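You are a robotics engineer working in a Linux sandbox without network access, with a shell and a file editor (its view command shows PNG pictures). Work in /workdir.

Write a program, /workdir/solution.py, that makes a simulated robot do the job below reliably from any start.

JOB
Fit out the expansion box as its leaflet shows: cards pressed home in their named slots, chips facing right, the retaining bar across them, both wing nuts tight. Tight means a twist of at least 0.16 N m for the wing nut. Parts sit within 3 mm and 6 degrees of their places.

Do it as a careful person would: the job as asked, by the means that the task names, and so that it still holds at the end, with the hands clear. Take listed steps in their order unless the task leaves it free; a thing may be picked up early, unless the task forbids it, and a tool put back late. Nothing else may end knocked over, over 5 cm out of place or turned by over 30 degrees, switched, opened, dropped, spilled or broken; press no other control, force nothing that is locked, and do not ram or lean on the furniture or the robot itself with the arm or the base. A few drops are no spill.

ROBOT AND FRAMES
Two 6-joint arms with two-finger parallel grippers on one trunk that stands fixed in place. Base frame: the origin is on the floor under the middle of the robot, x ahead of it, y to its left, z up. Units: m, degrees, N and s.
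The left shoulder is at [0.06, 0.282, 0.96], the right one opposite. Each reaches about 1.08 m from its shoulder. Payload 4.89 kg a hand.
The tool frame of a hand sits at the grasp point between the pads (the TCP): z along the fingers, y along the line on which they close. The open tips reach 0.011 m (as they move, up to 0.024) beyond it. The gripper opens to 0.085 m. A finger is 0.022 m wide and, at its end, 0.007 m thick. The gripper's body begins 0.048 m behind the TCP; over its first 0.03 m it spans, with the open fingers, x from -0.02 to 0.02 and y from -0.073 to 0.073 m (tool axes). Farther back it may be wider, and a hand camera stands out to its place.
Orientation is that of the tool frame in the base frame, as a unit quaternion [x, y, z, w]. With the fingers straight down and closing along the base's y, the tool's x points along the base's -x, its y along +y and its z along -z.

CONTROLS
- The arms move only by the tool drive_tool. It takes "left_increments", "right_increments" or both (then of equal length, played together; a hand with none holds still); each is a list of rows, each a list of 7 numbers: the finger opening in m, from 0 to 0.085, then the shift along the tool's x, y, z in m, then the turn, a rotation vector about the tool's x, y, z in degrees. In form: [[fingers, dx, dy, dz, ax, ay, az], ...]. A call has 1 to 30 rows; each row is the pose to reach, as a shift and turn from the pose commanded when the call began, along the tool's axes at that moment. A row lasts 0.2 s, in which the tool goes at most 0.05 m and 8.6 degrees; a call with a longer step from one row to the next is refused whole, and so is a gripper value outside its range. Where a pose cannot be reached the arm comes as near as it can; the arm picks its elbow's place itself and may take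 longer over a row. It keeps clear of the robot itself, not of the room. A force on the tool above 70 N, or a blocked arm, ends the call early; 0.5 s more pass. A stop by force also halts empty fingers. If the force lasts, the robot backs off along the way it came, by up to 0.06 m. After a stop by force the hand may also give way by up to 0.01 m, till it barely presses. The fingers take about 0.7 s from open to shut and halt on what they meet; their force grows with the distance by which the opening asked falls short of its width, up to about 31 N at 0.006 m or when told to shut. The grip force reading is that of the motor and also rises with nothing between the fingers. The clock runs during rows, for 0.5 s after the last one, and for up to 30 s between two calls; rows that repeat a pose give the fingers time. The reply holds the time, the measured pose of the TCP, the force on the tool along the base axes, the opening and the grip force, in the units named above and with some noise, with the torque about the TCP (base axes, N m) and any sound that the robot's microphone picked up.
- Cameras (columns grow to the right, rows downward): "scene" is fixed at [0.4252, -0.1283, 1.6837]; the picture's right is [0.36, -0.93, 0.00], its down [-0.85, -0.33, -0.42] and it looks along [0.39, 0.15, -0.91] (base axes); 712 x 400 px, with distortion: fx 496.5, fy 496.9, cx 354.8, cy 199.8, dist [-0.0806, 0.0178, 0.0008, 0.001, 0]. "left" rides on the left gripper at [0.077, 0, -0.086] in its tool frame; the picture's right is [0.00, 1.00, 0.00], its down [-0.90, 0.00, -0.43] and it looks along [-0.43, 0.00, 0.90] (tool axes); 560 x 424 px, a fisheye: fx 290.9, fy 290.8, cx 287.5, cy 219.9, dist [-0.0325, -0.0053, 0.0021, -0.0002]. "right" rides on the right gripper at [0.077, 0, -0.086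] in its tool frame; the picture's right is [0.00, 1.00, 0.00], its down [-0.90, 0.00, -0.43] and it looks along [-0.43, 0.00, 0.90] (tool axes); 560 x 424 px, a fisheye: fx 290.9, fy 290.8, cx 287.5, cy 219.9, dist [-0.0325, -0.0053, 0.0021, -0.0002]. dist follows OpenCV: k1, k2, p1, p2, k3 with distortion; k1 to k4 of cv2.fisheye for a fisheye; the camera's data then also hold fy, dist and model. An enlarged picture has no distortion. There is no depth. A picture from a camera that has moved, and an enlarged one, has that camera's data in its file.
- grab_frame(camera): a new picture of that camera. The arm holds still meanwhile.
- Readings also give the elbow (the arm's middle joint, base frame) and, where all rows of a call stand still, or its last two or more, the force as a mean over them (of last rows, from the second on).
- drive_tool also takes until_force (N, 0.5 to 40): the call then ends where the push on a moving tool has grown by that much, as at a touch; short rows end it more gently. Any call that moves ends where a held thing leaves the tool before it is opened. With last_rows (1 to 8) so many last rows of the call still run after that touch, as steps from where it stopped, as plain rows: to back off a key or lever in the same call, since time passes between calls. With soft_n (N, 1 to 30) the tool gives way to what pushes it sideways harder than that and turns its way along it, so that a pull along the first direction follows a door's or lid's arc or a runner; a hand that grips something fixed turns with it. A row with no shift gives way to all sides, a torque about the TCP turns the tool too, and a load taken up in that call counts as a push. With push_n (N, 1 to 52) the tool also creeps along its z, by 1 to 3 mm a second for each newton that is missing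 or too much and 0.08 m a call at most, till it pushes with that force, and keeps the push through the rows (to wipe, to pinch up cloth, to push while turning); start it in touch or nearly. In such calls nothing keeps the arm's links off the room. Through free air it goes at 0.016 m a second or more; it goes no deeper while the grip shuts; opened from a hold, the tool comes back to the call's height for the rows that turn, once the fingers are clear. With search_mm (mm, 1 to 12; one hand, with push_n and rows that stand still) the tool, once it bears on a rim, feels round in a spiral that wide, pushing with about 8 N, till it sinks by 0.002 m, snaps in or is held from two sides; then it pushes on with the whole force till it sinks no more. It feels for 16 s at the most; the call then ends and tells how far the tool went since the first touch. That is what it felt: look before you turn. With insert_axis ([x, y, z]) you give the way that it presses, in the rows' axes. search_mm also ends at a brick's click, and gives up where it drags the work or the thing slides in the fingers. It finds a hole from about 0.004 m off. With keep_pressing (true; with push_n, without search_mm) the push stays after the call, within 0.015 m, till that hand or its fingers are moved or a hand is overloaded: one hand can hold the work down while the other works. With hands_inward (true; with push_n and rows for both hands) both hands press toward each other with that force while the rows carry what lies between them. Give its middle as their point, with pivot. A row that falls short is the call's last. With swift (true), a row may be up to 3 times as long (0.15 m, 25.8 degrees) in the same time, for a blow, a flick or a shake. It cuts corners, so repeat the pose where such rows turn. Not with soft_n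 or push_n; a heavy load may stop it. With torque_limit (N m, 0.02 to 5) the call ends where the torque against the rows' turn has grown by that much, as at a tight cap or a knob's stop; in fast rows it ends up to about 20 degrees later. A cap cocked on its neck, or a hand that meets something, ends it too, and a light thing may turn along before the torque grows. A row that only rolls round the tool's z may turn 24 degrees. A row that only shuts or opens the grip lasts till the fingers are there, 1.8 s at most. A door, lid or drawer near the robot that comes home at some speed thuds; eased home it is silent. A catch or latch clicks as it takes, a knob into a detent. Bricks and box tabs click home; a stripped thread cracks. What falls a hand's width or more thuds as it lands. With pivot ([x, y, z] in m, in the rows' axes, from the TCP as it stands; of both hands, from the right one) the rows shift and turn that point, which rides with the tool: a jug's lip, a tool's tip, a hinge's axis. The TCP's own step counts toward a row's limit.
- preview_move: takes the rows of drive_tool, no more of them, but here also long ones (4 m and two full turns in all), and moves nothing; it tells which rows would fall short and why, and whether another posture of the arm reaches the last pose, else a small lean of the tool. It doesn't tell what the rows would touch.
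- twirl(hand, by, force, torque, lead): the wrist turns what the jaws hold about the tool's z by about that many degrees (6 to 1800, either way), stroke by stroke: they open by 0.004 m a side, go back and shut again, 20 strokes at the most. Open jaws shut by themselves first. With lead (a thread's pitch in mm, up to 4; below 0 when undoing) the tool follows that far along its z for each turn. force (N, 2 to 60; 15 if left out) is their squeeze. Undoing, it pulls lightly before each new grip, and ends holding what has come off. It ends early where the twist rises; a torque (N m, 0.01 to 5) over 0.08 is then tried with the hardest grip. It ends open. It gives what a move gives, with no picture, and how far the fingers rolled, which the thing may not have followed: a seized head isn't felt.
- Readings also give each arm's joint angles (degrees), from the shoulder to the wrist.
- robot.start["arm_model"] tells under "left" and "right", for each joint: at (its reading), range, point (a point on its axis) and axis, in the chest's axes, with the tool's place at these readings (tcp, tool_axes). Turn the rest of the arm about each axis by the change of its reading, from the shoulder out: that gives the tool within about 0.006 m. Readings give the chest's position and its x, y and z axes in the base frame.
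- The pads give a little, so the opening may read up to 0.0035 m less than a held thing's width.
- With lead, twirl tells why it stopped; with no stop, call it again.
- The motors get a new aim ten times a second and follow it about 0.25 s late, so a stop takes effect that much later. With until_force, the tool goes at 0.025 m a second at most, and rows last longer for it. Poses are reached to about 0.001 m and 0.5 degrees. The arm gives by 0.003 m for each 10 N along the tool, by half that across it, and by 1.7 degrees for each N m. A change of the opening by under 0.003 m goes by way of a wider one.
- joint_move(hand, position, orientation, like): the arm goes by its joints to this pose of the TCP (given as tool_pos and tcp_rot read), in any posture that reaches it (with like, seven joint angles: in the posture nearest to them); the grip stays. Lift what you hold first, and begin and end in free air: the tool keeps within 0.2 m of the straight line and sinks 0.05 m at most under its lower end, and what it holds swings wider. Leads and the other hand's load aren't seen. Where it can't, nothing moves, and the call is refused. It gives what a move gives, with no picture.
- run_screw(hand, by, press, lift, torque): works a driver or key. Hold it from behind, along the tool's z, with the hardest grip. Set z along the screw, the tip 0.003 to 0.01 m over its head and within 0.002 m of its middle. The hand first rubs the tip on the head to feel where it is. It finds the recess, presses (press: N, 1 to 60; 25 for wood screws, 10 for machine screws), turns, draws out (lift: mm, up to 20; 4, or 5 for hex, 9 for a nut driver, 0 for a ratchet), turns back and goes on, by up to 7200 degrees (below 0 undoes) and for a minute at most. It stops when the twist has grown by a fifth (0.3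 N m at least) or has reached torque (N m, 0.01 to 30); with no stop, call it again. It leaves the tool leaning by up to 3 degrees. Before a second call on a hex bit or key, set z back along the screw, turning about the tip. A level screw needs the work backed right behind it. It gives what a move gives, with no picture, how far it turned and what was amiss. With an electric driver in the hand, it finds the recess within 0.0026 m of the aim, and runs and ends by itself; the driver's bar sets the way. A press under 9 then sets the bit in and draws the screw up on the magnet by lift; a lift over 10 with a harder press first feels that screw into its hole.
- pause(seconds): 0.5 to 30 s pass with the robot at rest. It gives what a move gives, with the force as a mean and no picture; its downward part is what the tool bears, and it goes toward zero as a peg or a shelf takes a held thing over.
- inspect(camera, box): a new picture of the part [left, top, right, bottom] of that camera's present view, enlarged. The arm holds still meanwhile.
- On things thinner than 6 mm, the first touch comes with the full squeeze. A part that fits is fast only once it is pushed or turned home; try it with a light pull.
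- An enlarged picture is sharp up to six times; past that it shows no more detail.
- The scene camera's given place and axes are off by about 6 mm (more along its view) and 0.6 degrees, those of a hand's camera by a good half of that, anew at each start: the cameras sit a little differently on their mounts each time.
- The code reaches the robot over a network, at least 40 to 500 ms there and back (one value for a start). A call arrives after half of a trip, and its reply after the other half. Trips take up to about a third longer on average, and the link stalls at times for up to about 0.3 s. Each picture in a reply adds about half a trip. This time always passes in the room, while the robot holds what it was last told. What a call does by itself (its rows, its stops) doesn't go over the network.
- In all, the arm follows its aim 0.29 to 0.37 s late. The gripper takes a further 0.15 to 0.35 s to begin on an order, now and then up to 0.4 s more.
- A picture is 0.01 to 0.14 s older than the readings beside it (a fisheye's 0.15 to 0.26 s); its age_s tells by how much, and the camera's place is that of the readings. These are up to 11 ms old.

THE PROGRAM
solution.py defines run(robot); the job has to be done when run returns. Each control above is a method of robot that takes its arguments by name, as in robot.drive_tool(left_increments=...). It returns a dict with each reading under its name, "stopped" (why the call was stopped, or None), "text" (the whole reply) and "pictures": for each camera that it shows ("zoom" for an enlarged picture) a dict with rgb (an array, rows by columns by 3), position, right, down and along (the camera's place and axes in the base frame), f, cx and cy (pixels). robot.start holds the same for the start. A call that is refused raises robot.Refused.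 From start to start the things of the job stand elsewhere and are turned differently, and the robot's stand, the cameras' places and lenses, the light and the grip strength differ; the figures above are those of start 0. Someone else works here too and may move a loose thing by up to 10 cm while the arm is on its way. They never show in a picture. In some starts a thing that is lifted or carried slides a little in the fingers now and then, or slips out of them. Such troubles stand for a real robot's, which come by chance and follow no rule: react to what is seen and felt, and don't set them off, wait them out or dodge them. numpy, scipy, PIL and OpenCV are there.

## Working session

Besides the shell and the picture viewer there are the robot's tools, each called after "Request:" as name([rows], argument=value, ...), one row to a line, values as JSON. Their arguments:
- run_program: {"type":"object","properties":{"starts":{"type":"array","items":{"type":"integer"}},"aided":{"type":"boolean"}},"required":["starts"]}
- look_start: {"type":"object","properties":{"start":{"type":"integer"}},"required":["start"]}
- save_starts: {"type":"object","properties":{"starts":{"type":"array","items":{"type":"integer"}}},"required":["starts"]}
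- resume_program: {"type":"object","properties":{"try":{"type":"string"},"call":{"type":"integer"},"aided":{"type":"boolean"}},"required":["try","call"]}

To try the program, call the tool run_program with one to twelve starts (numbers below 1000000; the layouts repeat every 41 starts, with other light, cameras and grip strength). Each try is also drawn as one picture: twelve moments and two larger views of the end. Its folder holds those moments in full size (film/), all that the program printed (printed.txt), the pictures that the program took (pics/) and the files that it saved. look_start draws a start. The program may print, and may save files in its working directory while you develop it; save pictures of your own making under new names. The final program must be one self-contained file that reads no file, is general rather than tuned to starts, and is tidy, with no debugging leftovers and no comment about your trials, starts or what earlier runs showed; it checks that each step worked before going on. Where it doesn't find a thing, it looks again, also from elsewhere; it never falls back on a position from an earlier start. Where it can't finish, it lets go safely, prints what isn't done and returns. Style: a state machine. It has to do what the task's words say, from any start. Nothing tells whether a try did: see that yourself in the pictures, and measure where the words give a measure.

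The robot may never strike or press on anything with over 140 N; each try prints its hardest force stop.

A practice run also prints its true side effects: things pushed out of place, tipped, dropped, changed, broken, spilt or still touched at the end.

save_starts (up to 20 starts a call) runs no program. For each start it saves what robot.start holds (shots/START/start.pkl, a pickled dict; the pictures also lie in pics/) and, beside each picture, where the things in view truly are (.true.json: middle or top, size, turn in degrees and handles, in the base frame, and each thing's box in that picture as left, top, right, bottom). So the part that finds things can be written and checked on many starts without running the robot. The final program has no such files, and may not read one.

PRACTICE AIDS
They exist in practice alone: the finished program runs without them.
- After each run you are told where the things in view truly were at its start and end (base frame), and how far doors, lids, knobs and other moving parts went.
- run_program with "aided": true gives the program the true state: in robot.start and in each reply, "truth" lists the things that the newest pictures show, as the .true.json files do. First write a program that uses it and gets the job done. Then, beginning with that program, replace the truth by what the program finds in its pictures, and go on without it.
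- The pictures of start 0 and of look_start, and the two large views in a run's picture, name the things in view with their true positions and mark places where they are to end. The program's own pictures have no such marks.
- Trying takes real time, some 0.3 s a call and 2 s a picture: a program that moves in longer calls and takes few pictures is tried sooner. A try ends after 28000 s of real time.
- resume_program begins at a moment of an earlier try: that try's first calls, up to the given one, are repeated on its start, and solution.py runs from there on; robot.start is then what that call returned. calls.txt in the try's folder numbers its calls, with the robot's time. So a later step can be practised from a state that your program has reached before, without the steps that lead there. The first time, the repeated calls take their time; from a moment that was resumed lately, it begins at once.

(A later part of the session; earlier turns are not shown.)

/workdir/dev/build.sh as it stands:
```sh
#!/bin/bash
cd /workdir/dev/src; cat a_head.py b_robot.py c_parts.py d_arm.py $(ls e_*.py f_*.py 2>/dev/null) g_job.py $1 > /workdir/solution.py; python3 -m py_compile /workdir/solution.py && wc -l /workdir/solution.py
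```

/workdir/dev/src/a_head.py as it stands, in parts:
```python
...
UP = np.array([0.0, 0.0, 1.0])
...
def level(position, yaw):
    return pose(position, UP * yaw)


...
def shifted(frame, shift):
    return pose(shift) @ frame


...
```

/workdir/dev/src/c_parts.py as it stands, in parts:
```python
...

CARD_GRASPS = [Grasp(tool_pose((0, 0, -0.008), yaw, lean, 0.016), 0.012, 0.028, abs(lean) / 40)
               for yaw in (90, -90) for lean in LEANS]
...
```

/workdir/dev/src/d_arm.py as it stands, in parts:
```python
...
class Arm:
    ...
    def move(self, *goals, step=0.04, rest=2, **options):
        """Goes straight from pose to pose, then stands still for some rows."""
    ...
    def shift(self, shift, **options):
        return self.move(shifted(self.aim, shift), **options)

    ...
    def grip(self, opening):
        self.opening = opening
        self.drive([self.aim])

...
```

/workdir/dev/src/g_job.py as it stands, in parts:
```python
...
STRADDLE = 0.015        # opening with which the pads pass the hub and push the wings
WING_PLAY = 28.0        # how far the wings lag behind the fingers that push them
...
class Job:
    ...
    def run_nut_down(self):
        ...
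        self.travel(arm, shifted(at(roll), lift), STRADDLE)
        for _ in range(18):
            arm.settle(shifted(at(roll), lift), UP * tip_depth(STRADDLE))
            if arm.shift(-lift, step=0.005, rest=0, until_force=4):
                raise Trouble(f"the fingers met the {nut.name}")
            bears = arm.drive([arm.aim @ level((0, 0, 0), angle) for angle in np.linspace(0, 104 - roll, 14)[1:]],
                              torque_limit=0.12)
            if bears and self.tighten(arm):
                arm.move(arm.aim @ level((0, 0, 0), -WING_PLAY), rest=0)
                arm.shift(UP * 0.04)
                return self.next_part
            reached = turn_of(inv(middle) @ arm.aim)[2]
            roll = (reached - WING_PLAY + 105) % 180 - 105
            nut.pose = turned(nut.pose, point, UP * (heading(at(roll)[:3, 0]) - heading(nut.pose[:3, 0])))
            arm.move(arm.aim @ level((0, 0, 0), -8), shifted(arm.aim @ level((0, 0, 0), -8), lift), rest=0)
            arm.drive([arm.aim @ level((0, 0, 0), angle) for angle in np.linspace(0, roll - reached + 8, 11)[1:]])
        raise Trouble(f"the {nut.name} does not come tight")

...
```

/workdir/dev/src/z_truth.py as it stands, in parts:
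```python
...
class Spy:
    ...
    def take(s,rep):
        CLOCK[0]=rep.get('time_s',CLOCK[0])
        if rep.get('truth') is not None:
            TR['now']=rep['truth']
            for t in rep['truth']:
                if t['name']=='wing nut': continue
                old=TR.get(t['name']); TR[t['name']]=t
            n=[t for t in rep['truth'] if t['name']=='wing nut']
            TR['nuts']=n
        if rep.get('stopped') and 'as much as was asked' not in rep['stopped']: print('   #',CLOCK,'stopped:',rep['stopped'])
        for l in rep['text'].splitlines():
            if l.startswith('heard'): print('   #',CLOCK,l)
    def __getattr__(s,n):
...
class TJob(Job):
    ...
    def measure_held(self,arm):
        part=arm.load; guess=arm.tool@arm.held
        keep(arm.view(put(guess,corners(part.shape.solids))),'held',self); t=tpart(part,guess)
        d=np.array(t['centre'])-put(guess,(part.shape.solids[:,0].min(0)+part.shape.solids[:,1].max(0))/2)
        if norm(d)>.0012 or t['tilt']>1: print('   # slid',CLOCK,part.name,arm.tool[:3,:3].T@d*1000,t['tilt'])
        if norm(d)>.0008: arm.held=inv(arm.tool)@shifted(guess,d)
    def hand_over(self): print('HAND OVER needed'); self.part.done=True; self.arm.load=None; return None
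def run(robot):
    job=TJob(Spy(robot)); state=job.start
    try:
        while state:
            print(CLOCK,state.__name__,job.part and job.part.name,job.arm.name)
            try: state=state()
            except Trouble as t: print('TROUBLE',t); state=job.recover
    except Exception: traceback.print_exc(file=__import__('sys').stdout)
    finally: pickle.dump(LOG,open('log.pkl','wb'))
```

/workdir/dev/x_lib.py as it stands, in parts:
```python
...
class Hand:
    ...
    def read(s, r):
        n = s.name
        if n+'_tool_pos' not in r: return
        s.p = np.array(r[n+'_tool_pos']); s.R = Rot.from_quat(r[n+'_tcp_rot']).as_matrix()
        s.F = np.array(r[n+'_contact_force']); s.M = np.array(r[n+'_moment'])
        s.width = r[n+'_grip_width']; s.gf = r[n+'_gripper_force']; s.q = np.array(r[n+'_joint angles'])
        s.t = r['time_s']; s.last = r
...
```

```bash
cd /workdir && cat dev/geo.py; cat dev/g2.py; cat dev/g7.py
```

```text
import numpy as np, cv2, pickle
from scipy.spatial.transform import Rotation as Rot
from scipy.optimize import least_squares
from PIL import Image, ImageDraw
np.set_printoptions(precision=4, suppress=True, linewidth=160)
def Rz(a): return Rot.from_euler('z', a, degrees=True).as_matrix()
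MA=np.array([[0,1,0],[-0.9026,0,-0.4305],[-0.4305,0,0.9026]]); MP=np.array([0.077,0,-0.087])
class V:
    def __init__(s,e):
        p=e['pic']; s.e=e; s.p=p; s.img=p['rgb'].astype(np.float32)
        A=np.array([p['right'],p['down'],p['along']]); u,_,vt=np.linalg.svd(A); s.A0=u@vt
        s.c0=np.array(p['position'])
        s.set(np.zeros(6))
    def set(s,m):
        s.A=Rot.from_rotvec(m[:3]).as_matrix()@s.A0; s.c=s.c0+s.A0.T@m[3:]
    def proj(s,P):
        q=(np.asarray(P)-s.c)@s.A.T; p=s.p
        x=q[...,:2]/q[...,2:]
        if p.get('model')=='fisheye':
            r=np.linalg.norm(q[...,:2],axis=-1,keepdims=True); t=np.arctan2(r,q[...,2:]); k=p['dist']
            x=q[...,:2]/np.maximum(r,1e-9)*t*(1+k[0]*t**2+k[1]*t**4+k[2]*t**6+k[3]*t**8)
        return x*[p['f'],p.get('fy',p['f'])]+[p['cx']-.5,p['cy']-.5]
    def ray(s,uv):
        p=s.p; uv=np.asarray(uv,float); x=(uv-[p['cx']-.5,p['cy']-.5])/p['f']
        return np.concatenate([x,np.ones_like(x[...,:1])],-1)@s.A
    def on(s,uv,z):
        d=s.ray(uv); return s.c+d*((z-s.c[2])/d[...,2:])
    def rect(s,o,ex,ey,xr,yr,res):
        X,Y=np.meshgrid(np.arange(xr[0],xr[1],res),np.arange(yr[1],yr[0],-res))
        uv=s.proj(o+X[...,None]*ex+Y[...,None]*ey).astype(np.float32)
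        return cv2.remap(s.img,uv[...,0],uv[...,1],cv2.INTER_CUBIC)
def grid(im,xr,yr,res,step=0.01):
    im=Image.fromarray(np.clip(im,0,255).astype(np.uint8)); d=ImageDraw.Draw(im)
    for x in np.arange(np.ceil(xr[0]/step),xr[1]/step)*step:
        u=(x-xr[0])/res; d.line([u,0,u,8],fill='cyan'); d.text((u+1,8),f'{x*1000:.0f}',fill='cyan')
        for y in np.arange(np.ceil(yr[0]/step),yr[1]/step)*step:
            w=(yr[1]-y)/res; d.point([(u,w),(u+1,w),(u-1,w),(u,w+1),(u,w-1)],fill='magenta')
    for y in np.arange(np.ceil(yr[0]/step),yr[1]/step)*step:
        w=(yr[1]-y)/res; d.line([0,w,8,w],fill='cyan'); d.text((10,w-5),f'{y*1000:.0f}',fill='cyan')
    return im
def stack(ims,cols,out):
    w=max(i.width for i in ims);h=max(i.height for i in ims)
    m=Image.new('RGB',(w*cols,h*((len(ims)+cols-1)//cols)))
    for k,i in enumerate(ims): m.paste(i,((k%cols)*w,(k//cols)*h))
    m.save(out)
def seg(a,b,out,w,step=0.003,trim=0.001):
    "samples along a-b; out: 3d direction across the edge; w: rgb change met when going that way"
    a,b=np.array(a,float),np.array(b,float); l=np.linalg.norm(b-a); t=(b-a)/l
    return a,b,t,np.array(out,float),np.array(w,float)/np.linalg.norm(w)
def rectangle(x0,x1,y0,y1,z,w,n=(6,3),sides='fblr'):
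    E=[]
    if 'f' in sides: E.append(((x0,y0,z),(x1,y0,z),(0,-1,0),w,n[0]))
    if 'b' in sides: E.append(((x0,y1,z),(x1,y1,z),(0,1,0),w,n[0]))
    if 'l' in sides: E.append(((x0,y0,z),(x0,y1,z),(-1,0,0),w,n[1]))
    if 'r' in sides: E.append(((x1,y0,z),(x1,y1,z),(1,0,0),w,n[1]))
    return E
def samples(E):
    P,T,O,W,I=[],[],[],[],[]
    for i,(a,b,o,w,n) in enumerate(E):
        a,b=np.array(a,float),np.array(b,float); s=(np.arange(n)+1)/(n+1)
        P.append(a+s[:,None]*(b-a)); T+= [(b-a)/np.linalg.norm(b-a)]*n; O+=[o]*n; W+=[np.array(w)/np.linalg.norm(w)]*n; I+=[i]*n
    return np.concatenate(P),np.array(T),np.array(O,float),np.array(W),np.array(I)
def search(v,P,T,O,W,rng,minstr=4):
    uv=v.proj(P); t=v.proj(P+T*1e-4)-uv; t/=np.linalg.norm(t,axis=1,keepdims=True)
    n=np.stack([t[:,1],-t[:,0]],1); o=v.proj(P+O*1e-4)-uv; n*=np.sign((n*o).sum(1))[:,None]
    s=np.arange(-rng-2,rng+2.01,0.5); prof=0
    for k in (-2,-1,0,1,2):
        g=(uv[:,None]+s[None,:,None]*n[:,None]+k*t[:,None]).astype(np.float32)
        prof=prof+cv2.remap(v.img,g[...,0],g[...,1],cv2.INTER_LINEAR,borderMode=cv2.BORDER_REPLICATE)/5
    f=(prof*W[:,None]).sum(-1); g=(f[:,4:]-f[:,:-4])/2; s=s[2:-2]
    g=(g[:,2:]+2*g[:,1:-1]+g[:,:-2])/4; s=s[1:-1]
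    pk=(g[:,1:-1]>=g[:,2:])&(g[:,1:-1]>g[:,:-2])
    sc=np.where(pk,g[:,1:-1]*np.exp(-0.5*(s[1:-1]/rng)**2),0); j=sc.argmax(1)+1; r=np.arange(len(P))
    a,b,c=g[r,j-1],g[r,j],g[r,j+1]; d=s[j]+0.25*(a-c)/np.minimum(a-2*b+c,-1e-6)
    H,Wd=v.img.shape[:2]
    ok=(sc.max(1)>minstr)&(uv[:,0]>4)&(uv[:,0]<Wd-5)&(uv[:,1]>4)&(uv[:,1]<H-5)
    return ok,uv+d[:,None]*n,n

def world(P,b): return np.asarray(P)@Rz(b[2]).T+[b[0],b[1],0.74]
def crop(v,P,half,size=300,lines=()):
    uv=v.proj(P); k=size/(2*half*v.p['f']/((P-v.c)@v.A[2]))
    M=np.array([[k,0,size/2-k*uv[0]],[0,k,size/2-k*uv[1]]])
    im=np.clip(cv2.warpAffine(v.img,M,(size,size),flags=cv2.INTER_CUBIC),0,255).astype(np.uint8)
    for l in lines:
        q=v.proj(np.array(l))@M[:,:2].T+M[:,2]
        cv2.polylines(im,[np.round(q*16).astype(np.int32)],False,(255,0,255),1,cv2.LINE_AA,4)
    return Image.fromarray(im)
def circ(c,r,n=33):
    a=np.linspace(0,2*np.pi,n); return np.array(c)+r*np.c_[np.cos(a),np.sin(a),0*a]
def ring(c,r,w,n=16):
    E=[]
    for a in np.arange(n)*2*np.pi/n:
        o=np.array([np.cos(a),np.sin(a),0]); t=np.array([-o[1],o[0],0])*1e-4; p=np.array(c)+r*o
        E.append((p-t,p+t,o,w,1))
    return E
def uncrop(v,P,half,size,px):
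    uv=v.proj(P); k=size/(2*half*v.p['f']/((P-v.c)@v.A[2]))
    return (np.array(px)-size/2)/k+uv
def tri(vs,uvs,x0):
    s=least_squares(lambda x:np.concatenate([v.proj(x)-u for v,u in zip(vs,uvs)]),x0,x_scale=.001)
    return s.x,np.round(s.fun,1)
def local(P,b): return (np.asarray(P)-[b[0],b[1],0.74])@Rz(b[2])
from geo import *
L=pickle.load(open('../runs/005_start0/log.pkl','rb'))
views=[V(e) for e in L if e['tag'] in('box','half')]
G=dict(zr=0.052,zl=0.052,lw=0.0165,ly0=-0.080,ly1=-0.066,pitch=0.036,hx=0.115,hy=0.0635,ix=0.1125,iy=0.061,fy=-0.0815,px=0.091,py0=-0.042,py1=0.042,zp=0.006,cz=0.018,cx=0.002,cy0=-0.032,cy1=0.032)
COL=[(60,130,80),(55,95,165),(175,65,65),(200,165,60),(105,60,145)]; CREAM=np.array([195,188,170])
def model(g):
    E=[]
    for i,c in enumerate(COL):
        x=(i-2)*g['pitch']; E+=rectangle(x-g['lw'],x+g['lw'],g['ly0'],g['ly1'],g['zl'],CREAM-c,(8,4))
    E+=rectangle(-g['ix'],g['ix'],-g['iy'],g['iy'],g['zr'],(1,1,1),(30,20))
    E+=rectangle(-g['hx'],g['hx'],-g['hy'],g['hy'],g['zr'],(0,-.5,-1),(30,20),'blr')
    E+=rectangle(-g['hx'],g['hx'],g['fy'],g['hy'],g['zl'],(0,-.5,-1),(30,20),'f')
    E+=rectangle(-g['px'],g['px'],g['py0'],g['py1'],g['zp'],(1,0,.5),(20,10),'blr')
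    return E
def world(P,b): return P@Rz(b[2]).T+[b[0],b[1],0.74]
b=np.array([0.739,0.086,-97.]); b[:2]+=Rz(-97)[:2,1]*0.009
m=np.zeros(6)
for it,(rng,free) in enumerate([(0.006,[]),(0.004,[]),(0.003,['zr','zl']),(0.002,1),(0.0012,1),(0.001,1),(0.001,1)]):
    if free==1: free=['zr','zl','lw','ly0','ly1','hx','hy','ix','iy','fy','px','py1','zp']
    P,T,O,W,I=samples(model(G)); R=Rz(b[2]); obs=[]
    for v in views:
        v.set(m); ok,q,n=search(v,world(P,b),T@R.T,O@R.T,W,max(2,rng*v.p['f']/0.25))
        if it<2: ok&=I<20
        obs.append((ok,q,n))
    def res(x):
        g=dict(G); g.update(zip(free,x[9:])); Pw=world(samples(model(g))[0],x[:3]); r=[]
        for v,(ok,q,n) in zip(views,obs):
            v.set(x[3:9]); r.append(((v.proj(Pw[ok])-q[ok])*n[ok]).sum(1))
        return np.concatenate(r+[x[3:6]/0.005,x[6:9]/0.003])
    x=np.r_[b,m,[G[k] for k in free]]
    s=least_squares(res,x,loss='cauchy',f_scale=[3,2,1,.7,.5,.4,.4][it],x_scale=np.r_[.001,.001,.3,[.003]*3,[.001]*(3+len(free))])
    b,m=s.x[:3],s.x[3:9]; G.update(zip(free,s.x[9:]))
    print(it,b,np.degrees(m[:3]),m[3:]*1000,len(s.fun),np.median(abs(s.fun)))
print({k:round(x*1000,2) for k,x in G.items()})
k=0
for v,(ok,q,n) in zip(views,obs):
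    r=s.fun[k:k+ok.sum()];k+=ok.sum(); print(v.e['tag'],ok.sum(),round(np.median(abs(r)),2),end=' | ')
pickle.dump((b,m,G),open('cal0.pkl','wb'))
print()
Pw=world(samples(model(G))[0],b)
for v,(ok,q,n) in zip(views,obs):
    v.set(m); r=((v.proj(Pw[ok])-q[ok])*n[ok]).sum(1)
    uv=v.proj(Pw[ok])-280
    s=least_squares(lambda x:r+n[ok]@x[:2]+x[2]*(uv*n[ok]).sum(1)/100,np.zeros(3),loss='cauchy',f_scale=.3)
    print(v.e['tag'],round(v.p['f']),v.e['p'],s.x,round(np.median(abs(s.fun)),2))
from geo import *
b,mR,G=pickle.load(open('cal0.pkl','rb')); mR[5]+=0.0010*0.9; mR[4]-=0.001*0.43
L=pickle.load(open('../runs/006_start0/log.pkl','rb'))
for k in ('zr','zl','zp'): G[k]-=0.001
src=open('g2.py').read(); exec(src[src.index('COL='):src.index('def world')])
def calib(views,b,m):
    P,T,O,W,I=samples(model(G))
    for it,rng in enumerate([.006,.004,.002,.001,.001]):
        R=Rz(b[2]); obs=[]
        for v in views:
            v.set(m); obs.append(search(v,world(P,b),T@R.T,O@R.T,W,max(2,rng*v.p['f']/0.25)))
        def res(x):
            r=[]
            for v,(ok,q,n) in zip(views,obs):
                v.set(x[3:9]); r.append(((v.proj(world(P[ok],x))-q[ok])*n[ok]).sum(1))
            return np.concatenate(r+[x[3:6]/0.005,x[6:9]/0.003])
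        s=least_squares(res,np.r_[b,m],loss='cauchy',f_scale=[3,2,1,.5,.4][it],x_scale=np.r_[.001,.001,.3,[.003]*3,[.001]*3]); b,m=s.x[:3],s.x[3:]
    print(b,np.degrees(m[:3]),m[3:]*1000,np.median(abs(s.fun))); return b,m
_,mR=calib([V(e) for e in pickle.load(open('../runs/005_start0/log.pkl','rb')) if e['tag']=='box'],b,mR)
_,mL=calib([V(e) for e in L if e['tag']=='box'],b,np.zeros(6))
pickle.dump((b,mL,mR,G),open('cal1.pkl','wb'))
vs=[V(e) for e in L]
for v in vs:
    if v.e['hand']!='scene': v.set(mL if v.e['hand']=='left' else mR)
def T(cl,x0):
    x,r=tri([vs[i] for i in cl],[(np.array(c)-[420*(k%4),420*(k//4)]+.5)/.75-.5 for k,c in [(order.index(i),c) for i,c in cl.items()]],x0); return x,r
order=[5,6,12,13,14,15,17,18,19,20,21,23]
n0=np.array([.706,.346,.75])
c,r=T({13:(1479,222),14:(220,634),15:(634,633),17:(1057,636)},n0); print('hub top',c,r)
for nm,cl in dict(wtop1={13:(1375,223),14:(113,684)},wtop2={13:(1586,223),14:(327,684)},wend1={13:(1352,223),14:(92,650)},hubedge={13:(1438,222),14:(178,634)},hole={13:(1456,222),14:(196,634)}).items():
    x,r=T(cl,n0); print(nm,(x-c)*1000,np.hypot(*(x-c)[:2])*1000,r)
x,r=T({6:(630,207),12:(1042,218)},n0); print('barhole',x,r)
h1=vs[5].on(np.array([222,228])/.75,x[2]); print(h1,np.linalg.norm(h1-x),np.linalg.norm(vs[6].on(np.array([613-420,207])/.75,x[2])-vs[6].on(np.array([648-420,207])/.75,x[2])))
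c0=np.array([.775,-.171,.83]); R=Rz(-70)
o,r=T({19:(326,1048),21:(1165,1052),23:(1459,1169)},c0); print('printer text',o,r)
for nm,cl in dict(h1={19:(326,968),21:(1165,984)},h2={19:(326,1128),21:(1165,1121)},b1={19:(326,885),21:(1165,905)},b2={19:(325,1202),21:(1165,1162)},
  s1={19:(101,884),21:(915,903),23:(1647,944)},s2={19:(109,1202),21:(971,1160),23:(1268,944)},slow={19:(159,908),21:(978,840)}).items():
    x,r=T(cl,c0); print(nm,(x-o)@R*1000,r)
ims=[]
for i,o,sg in [(23,[0.799,-0.24,0.788],1),(25,[0.75,-0.103,0.788],-1)]:
    xr=(-.06,.06);yr=(-.047,.047)
    ims.append(grid(vs[i].rect(np.array(o)+sg*R[:,0]*0.0,sg*R[:,1],np.array([0,0,1.]),xr,yr,0.0002),xr,yr,0.0002))
stack(ims,2,'../view/a.png')
```

```bash
cd /workdir/dev && sed -i 's/0.016), 0.012, 0.028, abs(lean) \/ 40)/0.016), 0.012, 0.022, abs(lean) \/ 40)/' src/c_parts.py && ./build.sh z_truth.py; head -30 /workdir/runs/014_start4/printed.txt
```

```text
898 /workdir/solution.py
[0.0, 0] start memory card left
[5.2, 2] find_box memory card left
box [0.7424 0.0045 0.74  ] leaflet None
[12.7, 7] find_part memory card right
[12.7, 7] pick memory card right
[27.8, 19] carry memory card right
[34.8, 25] press_card memory card right
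   # [39.6, 27] heard: snap
[42.5, 29] check_seat memory card right
[42.5, 30] next_part memory card right
[42.5, 30] find_part video card right
[42.5, 30] pick video card right
   # slid [54.8, 39] video card [-0.9417 -0.9652  0.0995] 1
[54.8, 39] carry video card right
   # slid [61.5, 43] video card [0.9933 0.607  0.4022] 1
[68.1, 49] press_card video card right
   # [72.6, 51] heard: snap
[75.7, 53] check_seat video card right
[75.7, 54] next_part video card right
[75.7, 54] find_part sound card right
[75.7, 54] pick sound card right
[91.5, 64] carry sound card right
[101.5, 73] press_card sound card right
   # [105.8, 75] heard: snap
[108.8, 77] check_seat sound card right
[108.8, 78] next_part sound card right
[108.8, 78] find_part disk card right
[108.8, 78] pick disk card right
TROUBLE no hand can grasp the disk card
[108.8, 78] recover disk card right
```

Request:
run_program(starts=[4], aided=true)

```text
start 4: the program ran to its end; ended at 719 s after 541 calls; force stops 0; side effects: none; picture: runs/015_start4/film.png
truly, at the start (base frame, m): expansion box middle [0.734, 0.006, 0.8], turned -100.0 degrees; retaining bar middle [0.752, 0.205, 0.759], turned -3.0 degrees; memory card middle [0.732, -0.295, 0.788], turned -92.0 degrees; video card middle [0.736, -0.185, 0.788], turned 88.0 degrees; sound card middle [0.731, -0.331, 0.788], turned -92.0 degrees; disk card middle [0.735, -0.223, 0.788], turned -92.0 degrees; printer card middle [0.734, -0.257, 0.788], turned 88.0 degrees; wing nut middle [0.668, 0.376, 0.748], turned -56.0 degrees; wing nut middle [0.821, 0.28, 0.748], turned -69.0 degrees; bar rest middle [0.752, 0.205, 0.747], turned -93.0 degrees; card holder middle [0.734, -0.258, 0.752], turned -92.0 degrees
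truly, at the end (base frame, m): expansion box middle [0.733, 0.006, 0.8], turned -100.0 degrees; retaining bar middle [0.741, 0.005, 0.849], turned -100.0 degrees; memory card middle [0.754, 0.076, 0.801], turned -100.0 degrees; video card middle [0.748, 0.04, 0.801], turned -100.0 degrees; sound card middle [0.742, 0.005, 0.801], turned -100.0 degrees; disk card middle [0.735, -0.031, 0.801], turned -100.0 degrees; printer card middle [0.729, -0.066, 0.801], turned -100.0 degrees; wing nut middle [0.76, 0.107, 0.861], turned -137.0 degrees; wing nut middle [0.821, 0.28, 0.748], turned -69.0 degrees; folded club t-shirt middle [0.482, 0.638, 0.771], turned -89.0 degrees; folded club t-shirt middle [0.485, 0.642, 0.75], turned -91.0 degrees; microswitch middle [0.533, -0.64, 0.745], turned 70.0 degrees
 thing left the tool; the commanded pose is now the measured one
TROUBLE the left arm: stopped in row 4 (left hand): the held thing left the tool; the commanded pose is now the measured one
[603.8, 457] recover left wing nut left
[603.8, 457] run_nut_down left wing nut left
   # [618.2, 467] stopped: stopped in row 5 (left hand): the torque grew by the amount asked; the commanded pose is now the measured one
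the left wing nut is tight at 0.31 N m
   # [634.0, 479] stopped: stopped in row 4 (left hand): the held thing left the tool; the commanded pose is now the measured one
TROUBLE the left arm: stopped in row 4 (left hand): the held thing left the tool; the commanded pose is now the measured one
[634.0, 479] recover left wing nut left
[634.0, 479] run_nut_down left wing nut left
   # [645.0, 487] stopped: stopped in row 5 (left hand): the torque grew by the amount asked; the commanded pose is now the measured one
the left wing nut is tight at 0.27 N m
   # [652.6, 493] stopped: stopped in row 4 (left hand): the held thing left the tool; the commanded pose is now the measured one
TROUBLE the left arm: stopped in row 4 (left hand): the held thing left the tool; the commanded pose is now the measured one
[652.6, 493] recover left wing nut left
[652.6, 493] run_nut_down left wing nut left
TROUBLE the fingers met the left wing nut
[664.4, 502] recover left wing nut left
[664.4, 502] run_nut_down left wing nut left
   # [675.9, 510] stopped: stopped in row 5 (left hand): the torque grew by the amount asked; the commanded pose is now the measured one
the left wing nut is tight at 0.26 N m
   # [683.4, 516] stopped: stopped in row 4 (left hand): the held thing left the tool; the commanded pose is now the measured one
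TROUBLE the left arm: stopped in row 4 (left hand): the held thing left the tool; the commanded pose is now the measured one
[683.4, 516] recover left wing nut left
[683.4, 516] run_nut_down left wing nut left
   # [698.2, 527] stopped: stopped in row 5 (left hand): the torque grew by the amount asked; the commanded pose is now the measured one
the left wing nut is tight at 0.39 N m
   # [713.5, 539] stopped: stopped in row 4 (left hand): the held thing left the tool; the commanded pose is now the measured one
TROUBLE the left arm: stopped in row 4 (left hand): the held thing left the tool; the commanded pose is now the measured one
[713.5, 539] recover left wing nut left
[713.5, 539] finish left wing nut left
not done: left wing nut, right wing nut
```

```bash
cd /workdir; sed -n 28,120p runs/015_start4/printed.txt | cut -c1-170
```

```text
   # [134.6, 105] heard: snap
[137.9, 107] check_seat sound card right
[137.9, 108] next_part sound card right
[137.9, 108] find_part disk card right
[137.9, 108] pick disk card right
[152.7, 120] carry disk card right
[161.7, 129] press_card disk card right
   # [166.4, 131] heard: snap
[169.3, 133] check_seat disk card right
[169.3, 134] next_part disk card right
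[169.3, 134] find_part printer card right
[169.3, 134] pick printer card right
[184.3, 146] carry printer card right
[194.2, 153] press_card printer card right
TROUBLE the printer card missed its guides
[195.8, 154] recover printer card right
[195.8, 154] carry printer card right
[200.6, 160] press_card printer card right
TROUBLE the printer card missed its guides
[202.3, 161] recover printer card right
[202.3, 161] carry printer card right
[210.6, 170] press_card printer card right
TROUBLE the printer card missed its guides
[212.2, 171] recover printer card right
[212.2, 171] carry printer card right
[226.4, 186] press_card printer card right
TROUBLE the printer card missed its guides
[228.1, 187] recover printer card right
[228.1, 187] carry printer card right
[237.9, 198] press_card printer card right
   # [242.4, 200] heard: snap
[245.4, 202] check_seat printer card right
[245.4, 203] next_part printer card right
[245.4, 203] find_part retaining bar right
[251.9, 205] pick retaining bar left
[266.4, 216] carry retaining bar left
[276.6, 225] lower_bar retaining bar left
TROUBLE the bar missed a stud
[278.1, 227] recover retaining bar left
[278.1, 227] carry retaining bar left
[282.0, 233] lower_bar retaining bar left
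   # slid [284.4, 235] retaining bar [ 0.7371 -0.5442 -0.806 ] 0
[287.4, 237] check_seat retaining bar left
[287.4, 238] next_part retaining bar left
[287.4, 238] find_part left wing nut left
[291.2, 240] pick left wing nut left
   # slid [306.2, 252] left wing nut [ 0.2507 -0.8926 -1.6009] 1
[306.2, 252] carry left wing nut left
   # slid [310.6, 255] left wing nut [-0.6305  0.2317 -0.1018] 2
   # slid [312.9, 258] left wing nut [-0.2636 -0.1047  0.6041] 2
[312.9, 258] start_nut left wing nut left
[325.1, 265] run_nut_down left wing nut left
   # [476.6, 365] stopped: stopped in row 3 (left hand): the torque grew by the amount asked; the commanded pose is now the measured one
the left wing nut is tight at 0.25 N m
   # [507.3, 389] stopped: stopped in row 4 (left hand): the held thing left the tool; the commanded pose is now the measured one
TROUBLE the left arm: stopped in row 4 (left hand): the held thing left the tool; the commanded pose is now the measured one
[507.3, 389] recover left wing nut left
[507.3, 389] run_nut_down left wing nut left
   # moved [511.7, 393] left wing nut [ 0.0003 -0.0004 -0.005 ] -2.9318102826666035 0
   # [519.0, 396] stopped: stopped in row 4 (left hand): the torque grew by the amount asked; the commanded pose is now the measured one
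the left wing nut is tight at 0.32 N m
   # [542.6, 414] stopped: stopped in row 4 (left hand): the held thing left the tool; the commanded pose is now the measured one
TROUBLE the left arm: stopped in row 4 (left hand): the held thing left the tool; the commanded pose is now the measured one
[542.6, 414] recover left wing nut left
[542.6, 414] run_nut_down left wing nut left
   # [555.5, 422] stopped: stopped in row 4 (left hand): the torque grew by the amount asked; the commanded pose is now the measured one
the left wing nut is tight at 0.35 N m
   # [571.5, 434] stopped: stopped in row 4 (left hand): the held thing left the tool; the commanded pose is now the measured one
TROUBLE the left arm: stopped in row 4 (left hand): the held thing left the tool; the commanded pose is now the measured one
[571.5, 434] recover left wing nut left
[571.5, 434] run_nut_down left wing nut left
   # [587.0, 445] stopped: stopped in row 5 (left hand): the torque grew by the amount asked; the commanded pose is now the measured one
the left wing nut is tight at 0.60 N m
   # [603.8, 457] stopped: stopped in row 4 (left hand): the held thing left the tool; the commanded pose is now the measured one
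TROUBLE the left arm: stopped in row 4 (left hand): the held thing left the tool; the commanded pose is now the measured one
[603.8, 457] recover left wing nut left
[603.8, 457] run_nut_down left wing nut left
   # [618.2, 467] stopped: stopped in row 5 (left hand): the torque grew by the amount asked; the commanded pose is now the measured one
the left wing nut is tight at 0.31 N m
   # [634.0, 479] stopped: stopped in row 4 (left hand): the held thing left the tool; the commanded pose is now the measured one
TROUBLE the left arm: stopped in row 4 (left hand): the held thing left the tool; the commanded pose is now the measured one
[634.0, 479] recover left wing nut left
[634.0, 479] run_nut_down left wing nut left
   # [645.0, 487] stopped: stopped in row 5 (left hand): the torque grew by the amount asked; the commanded pose is now the measured one
the left wing nut is tight at 0.27 N m
   # [652.6, 493] stopped: stopped in row 4 (left hand): the held thing left the tool; the commanded pose is now the measured one
TROUBLE the left arm: stopped in row 4 (left hand): the held thing left the tool; the commanded pose is now the measured one
[652.6, 493] recover left wing nut left
[652.6, 493] run_nut_down left wing nut left
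TROUBLE the fingers met the left wing nut
[664.4, 502] recover left wing nut left
[664.4, 502] run_nut_down left wing nut left
   # [675.9, 510] stopped: stopped in row 5 (left hand): the torque grew by the amount asked; the commanded pose is now the measured one
```

View /workdir/runs/015_start4/film.png

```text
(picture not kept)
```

```bash
cd /workdir; ls runs/015_start4; sed -n 1,27p runs/015_start4/printed.txt | cut -c1-170; sed -n '150,162p;224,228p' runs/015_start4/calls.txt | cut -c1-260
```

```text
calls.txt
film
film.png
log.pkl
pics
printed.txt
solution.py
[0.0, 0] start memory card left
[5.2, 2] find_box memory card left
box [0.7424 0.0045 0.74  ] leaflet None
[12.8, 7] find_part memory card right
[12.8, 7] pick memory card right
[24.6, 16] carry memory card right
   # slid [28.2, 19] memory card [ 0.2097 -1.0746  2.599 ] 0
[33.7, 24] press_card memory card right
   # [38.4, 26] heard: snap
[41.4, 28] check_seat memory card right
[41.4, 29] next_part memory card right
[41.4, 29] find_part video card right
[41.4, 29] pick video card right
[56.7, 41] carry video card right
[69.9, 51] press_card video card right
TROUBLE the video card missed its guides
[71.5, 52] recover video card right
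[71.5, 52] carry video card right
[85.5, 67] press_card video card right
   # [90.2, 69] heard: snap
[93.1, 71] check_seat video card right
[93.1, 72] next_part video card right
[93.1, 72] find_part sound card right
[93.1, 72] pick sound card right
[111.9, 85] carry sound card right
   # slid [115.3, 88] sound card [0.9334 0.0725 6.9053] 0
[130.0, 103] press_card sound card right
150 191.2 s inspect
151 193.1 s drive_tool
152 194.2 s drive_tool
153 194.2 s inspect
154 195.8 s drive_tool
155 197.5 s drive_tool
156 197.5 s inspect
157 197.6 s inspect
158 199.5 s drive_tool
159 200.6 s drive_tool
160 200.7 s inspect
161 202.3 s drive_tool
162 204.2 s drive_tool
224 276.6 s drive_tool
225 276.6 s inspect
226 278.1 s drive_tool
227 278.1 s inspect
228 279.7 s drive_tool
```

```bash
cd /workdir/dev && python3 - <<'E'
import re
p='src/g_job.py'; s=open(p).read()
s=s.replace("""                arm.move(arm.aim @ level((0, 0, 0), -WING_PLAY), rest=0)
                arm.shift(UP * 0.04)
""","""                arm.grip(STRADDLE + 0.01)
                arm.move(arm.aim @ level((0, 0, 0), -WING_PLAY), rest=0)
                arm.shift(UP * 0.04)
""")
open(p,'w').write(s)
p='src/z_truth.py'; s=open(p).read()
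s=s.replace("""        if norm(d)>.0008: arm.held=inv(arm.tool)@shifted(guess,d)
""","""        if norm(d)>.0012: arm.held=inv(arm.tool)@shifted(guess,d)
        n=inv(self.grasp.tool); h=n.copy(); h[[0,2],3]=arm.held[[0,2],3]; arm.held=h
""")
s=s.replace("""            print(CLOCK,state.__name__,job.part and job.part.name,job.arm.name)
""","""            if state.__name__ in('pick','run_nut_down','finish','recover'): print(CLOCK,state.__name__,job.part and job.part.name,job.arm.name)
""").replace("'as much as was asked' not in rep['stopped']","'as much as was asked' not in rep['stopped'] and 'amount asked' not in rep['stopped']").replace("if l.startswith('heard'):","if l.startswith('heard') and l.strip()!='heard: snap':")
open(p,'w').write(s)
E
./build.sh z_truth.py
```

```text
900 /workdir/solution.py
```

Request:
run_program(starts=[2,3,5,6], aided=true)

```text
start 2: the program ran to its end; ended at 670 s after 449 calls; force stops 0; side effects: none; picture: runs/016_start2/film.png
truly, at the start (base frame, m): expansion box middle [0.767, 0.0, 0.8], turned -85.0 degrees; retaining bar middle [0.719, 0.186, 0.759], turned 17.0 degrees; memory card middle [0.783, -0.309, 0.788], turned -100.0 degrees; video card middle [0.802, -0.201, 0.788], turned 80.0 degrees; sound card middle [0.777, -0.345, 0.788], turned -100.0 degrees; disk card middle [0.796, -0.239, 0.788], turned -100.0 degrees; printer card middle [0.79, -0.272, 0.788], turned 80.0 degrees; wing nut middle [0.776, 0.292, 0.748], turned 145.0 degrees; wing nut middle [0.82, 0.418, 0.748], turned 149.0 degrees; bar rest middle [0.719, 0.186, 0.747], turned -73.0 degrees; card holder middle [0.79, -0.273, 0.752], turned -100.0 degrees; microswitch middle [0.533, -0.64, 0.745], turned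 70.0 degrees; expansion box leaflet middle [0.931, 0.0, 0.889], turned -90.0 degrees
truly, at the end (base frame, m): expansion box middle [0.767, 0.0, 0.8], turned -85.0 degrees; retaining bar middle [0.775, 0.001, 0.849], turned -85.0 degrees; memory card middle [0.769, 0.072, 0.801], turned -85.0 degrees; video card middle [0.772, 0.037, 0.801], turned -85.0 degrees; sound card middle [0.776, 0.001, 0.801], turned -85.0 degrees; disk card middle [0.779, -0.035, 0.801], turned -85.0 degrees; printer card middle [0.782, -0.071, 0.801], turned -85.0 degrees; wing nut middle [0.766, 0.105, 0.861], turned 83.0 degrees; wing nut middle [0.785, -0.103, 0.861], turned 55.0 degrees; folded club t-shirt middle [0.482, 0.638, 0.771], turned -89.0 degrees; folded club t-shirt middle [0.485, 0.642, 0.75], turned -91.0 degrees; microswitch middle [0.533, -0.64, 0.745], turned 70.0 degrees
box [0.7755 0.0007 0.74  ] leaflet {'name': 'expansion box leaflet', 'centre': [0.931, 0.0, 0.889], 'size': [0.42, 0.105, 0.298], 'yaw': -90.0, 'tilt': 0, 'foot_top_z': [0.74, 1.038]}
[14.6, 9] pick memory card right
TROUBLE the memory card missed its guides
[33.6, 23] recover memory card right
   # [44.7, 32] heard: pop
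[46.3, 34] pick video card right
   # slid [66.2, 47] video card [-0.0128  0.0679  2.7017] 0
[77.4, 55] pick sound card right
[110.5, 78] pick disk card right
[140.1, 102] pick printer card right
[178.2, 125] pick retaining bar left
   # slid [195.2, 137] retaining bar [-0.2914  0.2632  1.199 ] 0
[206.9, 147] pick left wing nut left
   # slid [224.1, 159] left wing nut [-0.0682 -0.0807 -1.4996] 2
   # slid [228.1, 162] left wing nut [-0.1871  0.4245  0.6968] 2
   # slid [230.6, 165] left wing nut [0.4117 0.2103 0.0961] 2
[242.7, 172] run_nut_down left wing nut left
the left wing nut is tight at 0.25 N m
[431.6, 297] pick right wing nut left
   # slid [450.8, 309] right wing nut [-0.0077  0.4287 -1.5219] 0
[471.7, 323] run_nut_down right wing nut left
the right wing nut is tight at 0.24 N m
[666.1, 448] finish None right
the expansion box is fitted out

start 3: the program ran to its end; ended at 704 s after 485 calls; force stops 0; side effects: none; picture: runs/016_start3/film.png
truly, at the start (base frame, m): expansion box middle [0.799, -0.015, 0.8], turned -97.0 degrees; retaining bar middle [0.776, 0.179, 0.759], turned 4.0 degrees; memory card middle [0.801, -0.34, 0.788], turned -86.0 degrees; video card middle [0.793, -0.23, 0.788], turned 94.0 degrees; sound card middle [0.803, -0.376, 0.788], turned -86.0 degrees; disk card middle [0.795, -0.268, 0.788], turned -86.0 degrees; printer card middle [0.798, -0.302, 0.788], turned 94.0 degrees; wing nut middle [0.782, 0.342, 0.748], turned 32.0 degrees; wing nut middle [0.979, 0.222, 0.748], turned 35.0 degrees; bar rest middle [0.776, 0.179, 0.747], turned -86.0 degrees; card holder middle [0.798, -0.303, 0.752], turned -86.0 degrees; expansion box leaflet middle [0.968, -0.065, 0.889], turned -90.0 degrees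; microswitch middle [0.583, -0.69, 0.745], turned 70.0 degrees
truly, at the end (base frame, m): expansion box middle [0.799, -0.015, 0.8], turned -97.0 degrees; retaining bar middle [0.808, -0.017, 0.849], turned -97.0 degrees; memory card middle [0.816, 0.056, 0.801], turned -97.0 degrees; video card middle [0.812, 0.019, 0.801], turned -97.0 degrees; sound card middle [0.807, -0.016, 0.801], turned -97.0 degrees; disk card middle [0.803, -0.052, 0.801], turned -97.0 degrees; printer card middle [0.799, -0.087, 0.801], turned -97.0 degrees; wing nut middle [0.82, 0.087, 0.861], turned 89.0 degrees; wing nut middle [0.795, -0.119, 0.861], turned 59.0 degrees; folded club t-shirt middle [0.532, 0.588, 0.771], turned -89.0 degrees; folded club t-shirt middle [0.535, 0.592, 0.75], turned -91.0 degrees
box [ 0.8074 -0.016   0.74  ] leaflet {'name': 'expansion box leaflet', 'centre': [0.968, -0.065, 0.889], 'size': [0.42, 0.105, 0.298], 'yaw': -90.0, 'tilt': 0, 'foot_top_z': [0.74, 1.038]}
[14.7, 9] pick memory card right
[48.5, 35] pick video card right
   # [81.4, 58] heard: pop
[83.1, 60] pick sound card right
[118.9, 86] pick disk card right
   # slid [134.6, 99] disk card [-0.9169  0.6745  0.4034] 1
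[148.8, 110] pick printer card right
[189.1, 136] pick retaining bar left
[221.9, 162] pick left wing nut left
   # slid [239.8, 174] left wing nut [ 0.9639  0.1193 -0.8093] 1
[257.8, 187] run_nut_down left wing nut left
TROUBLE the fingers met the left wing nut
[275.0, 198] recover left wing nut left
[275.0, 198] run_nut_down left wing nut left
the left wing nut is tight at 0.30 N m
[454.2, 317] pick right wing nut left
   # slid [475.0, 332] right wing nut [ 0.3658  0.2893 -1.3108] 1
[492.8, 345] run_nut_down right wing nut left
TROUBLE the left arm: a move fell short
[497.8, 346] recover right wing nut left
[497.8, 346] run_nut_down right wing nut left
the right wing nut is tight at 0.28 N m
[700.4, 484] finish None right
the expansion box is fitted out

start 5: the program ran to its end; ended at 866 s after 568 calls; force stops 0; side effects: none; picture: runs/016_start5/film.png
truly, at the start (base frame, m): expansion box middle [0.712, 0.066, 0.8], turned -87.0 degrees; retaining bar middle [0.764, 0.288, 0.759], turned -5.0 degrees; memory card middle [0.8, -0.25, 0.788], turned -77.0 degrees; video card middle [0.775, -0.142, 0.788], turned 103.0 degrees; sound card middle [0.807, -0.285, 0.788], turned -77.0 degrees; disk card middle [0.784, -0.18, 0.788], turned -77.0 degrees; printer card middle [0.791, -0.212, 0.788], turned 103.0 degrees; wing nut middle [0.788, 0.44, 0.748], turned 0.0 degrees; wing nut middle [0.699, 0.42, 0.748], turned 35.0 degrees; card holder middle [0.791, -0.214, 0.752], turned -77.0 degrees; bar rest middle [0.764, 0.288, 0.747], turned -95.0 degrees; expansion box leaflet middle [0.94, 0.04, 0.889], turned -89.0 degrees
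truly, at the end (base frame, m): expansion box middle [0.707, 0.063, 0.8], turned -90.0 degrees; retaining bar middle [0.715, 0.063, 0.849], turned -90.0 degrees; memory card middle [0.716, 0.135, 0.801], turned -90.0 degrees; video card middle [0.715, 0.099, 0.801], turned -90.0 degrees; sound card middle [0.715, 0.063, 0.801], turned -90.0 degrees; disk card middle [0.715, 0.027, 0.801], turned -91.0 degrees; printer card middle [0.715, -0.009, 0.801], turned -90.0 degrees; wing nut middle [0.716, 0.167, 0.861], turned -101.0 degrees; wing nut middle [0.715, -0.041, 0.861], turned 46.0 degrees; microswitch middle [0.533, -0.59, 0.745], turned 70.0 degrees; folded club t-shirt middle [0.482, 0.688, 0.771], turned -89.0 degrees; microswitch middle [0.524, -0.659, 0.745], turned -165.0 degrees; microswitch middle [0.585, -0.651, 0.745], turned 10.0 degrees
box [0.7205 0.0664 0.74  ] leaflet {'name': 'expansion box leaflet', 'centre': [0.94, 0.04, 0.889], 'size': [0.42, 0.105, 0.298], 'yaw': -89.0, 'tilt': 0, 'foot_top_z': [0.74, 1.038]}
[15.3, 9] pick memory card right
   # slid [35.7, 24] memory card [ 0.4765  1.1458 -0.0383] 1
   # [48.8, 33] heard: pop
[50.8, 35] pick video card right
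   # slid [63.5, 44] video card [-0.046  -1.1398 -0.3984] 1
   # slid [69.7, 47] video card [-1.0647 -0.4093  0.6988] 1
TROUBLE the video card missed its guides
[75.2, 51] recover video card right
[92.7, 65] pick sound card right
[128.2, 89] pick disk card right
   # slid [147.2, 104] disk card [0.1663 0.7141 0.0085] 2
[160.8, 114] pick printer card right
   # slid [175.8, 125] printer card [-0.6294 -1.6731 -0.495 ] 0
   # slid [182.8, 129] printer card [1.004  0.3329 0.8945] 1
[200.8, 138] pick retaining bar left
[237.0, 166] pick left wing nut left
   # slid [252.4, 176] left wing nut [-0.3926  0.5983 -1.0039] 1
[275.2, 192] run_nut_down left wing nut left
TROUBLE the fingers met the left wing nut
[310.7, 215] recover left wing nut left
[310.7, 215] run_nut_down left wing nut left
TROUBLE the fingers met the left wing nut
[383.4, 258] recover left wing nut left
[383.4, 258] run_nut_down left wing nut left
the left wing nut is tight at 0.25 N m
[497.8, 330] pick right wing nut left
   # slid [512.4, 339] right wing nut [ 0.8316  1.0736 -0.7041] 2
   # slid [518.1, 342] right wing nut [-0.5928  0.2555 -0.1965] 2
   # slid [524.5, 348] right wing nut [-0.1225  0.3154 -0.5968] 2
[537.0, 355] run_nut_down right wing nut left
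TROUBLE the fingers met the right wing nut
[558.6, 369] recover right wing nut left
[558.6, 369] run_nut_down right wing nut left
TROUBLE the fingers met the right wing nut
[618.8, 407] recover right wing nut left
[618.8, 407] run_nut_down right wing nut left
   # [829.5, 547] stopped: stopped in row 2 (left hand): the held thing left the tool; the commanded pose is now the measured one
TROUBLE the left arm: stopped in row 2 (left hand): the held thing left the tool; the commanded pose is now the measured one
[829.5, 547] recover right wing nut left
[829.5, 547] run_nut_down right wing nut left
   # box moved [-0.005  -0.0034  0.    ]
   # moved [834.8, 550] right wing nut [-0.0104 -0.0033 -0.003 ] 37.93602032937838 0
the right wing nut is tight at 0.35 N m
[861.8, 567] finish None left
the expansion box is fitted out

start 6: the program ran to its end; ended at 806 s after 509 calls; force stops 0; side effects: none; picture: runs/016_start6/film.png
truly, at the start (base frame, m): expansion box middle [0.51, -0.491, 0.8], turned -139.0 degrees; retaining bar middle [0.723, -0.364, 0.759], turned -49.0 degrees; memory card middle [0.263, -0.713, 0.788], turned -140.0 degrees; video card middle [0.347, -0.642, 0.788], turned 40.0 degrees; sound card middle [0.235, -0.736, 0.788], turned -140.0 degrees; disk card middle [0.318, -0.666, 0.788], turned -140.0 degrees; printer card middle [0.292, -0.688, 0.788], turned 40.0 degrees; wing nut middle [0.643, -0.226, 0.748], turned -46.0 degrees; wing nut middle [0.728, -0.201, 0.748], turned -110.0 degrees; stick shaft middle [-0.04, -0.957, 0.788], turned -135.0 degrees; card holder middle [0.291, -0.689, 0.752], turned -140.0 degrees; gate plate middle [-0.068, -0.929, 0.761], turned -135.0 degrees; parts rest middle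 [-0.055, -0.942, 0.749], turned -135.0 degrees
truly, at the end (base frame, m): expansion box middle [0.51, -0.49, 0.8], turned -139.0 degrees; retaining bar middle [0.515, -0.496, 0.849], turned 41.0 degrees; memory card middle [0.57, -0.45, 0.801], turned -139.0 degrees; video card middle [0.543, -0.473, 0.801], turned -139.0 degrees; sound card middle [0.515, -0.497, 0.801], turned -139.0 degrees; disk card middle [0.488, -0.52, 0.801], turned -139.0 degrees; printer card middle [0.461, -0.544, 0.801], turned -139.0 degrees; wing nut middle [0.594, -0.429, 0.861], turned -108.0 degrees; wing nut middle [0.437, -0.565, 0.861], turned -120.0 degrees; expansion box leaflet middle [0.567, -0.67, 0.889], turned -138.0 degrees; bar rest middle [0.723, -0.364, 0.747], turned -139.0 degrees
box [ 0.5156 -0.4974  0.74  ] leaflet {'name': 'expansion box leaflet', 'centre': [0.567, -0.67, 0.889], 'size': [0.42, 0.105, 0.298], 'yaw': -138.0, 'tilt': 0, 'foot_top_z': [0.74, 1.038]}
[17.3, 7] pick memory card right
   # slid [35.8, 19] memory card [ 0.5529  1.3692 -0.3993] 0
[51.5, 30] pick video card right
[85.8, 52] pick sound card right
[119.9, 74] pick disk card right
[153.4, 99] pick printer card right
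[189.8, 121] pick retaining bar right
   # moved [218.7, 143] retaining bar [-0.0005 -0.0001 -0.0054] -0.11200404221013116 0
[222.2, 145] pick left wing nut right
   # slid [243.5, 160] left wing nut [ 0.5832  0.9763 -1.1024] 1
[261.8, 172] run_nut_down left wing nut right
the left wing nut is tight at 0.26 N m
[480.9, 310] pick right wing nut right
   # slid [504.2, 325] right wing nut [-0.4676  0.3273 -1.5982] 1
[524.1, 338] run_nut_down right wing nut right
TROUBLE the fingers met the right wing nut
[573.9, 369] recover right wing nut right
[573.9, 369] run_nut_down right wing nut right
TROUBLE the fingers met the right wing nut
[601.8, 386] recover right wing nut right
[601.8, 386] run_nut_down right wing nut right
TROUBLE the fingers met the right wing nut
[678.3, 431] recover right wing nut right
[678.3, 431] run_nut_down right wing nut right
TROUBLE the fingers met the right wing nut
[737.8, 464] recover right wing nut right
[737.8, 464] run_nut_down right wing nut right
the right wing nut is tight at 0.25 N m
[801.5, 508] finish None right
the expansion box is fitted out
```

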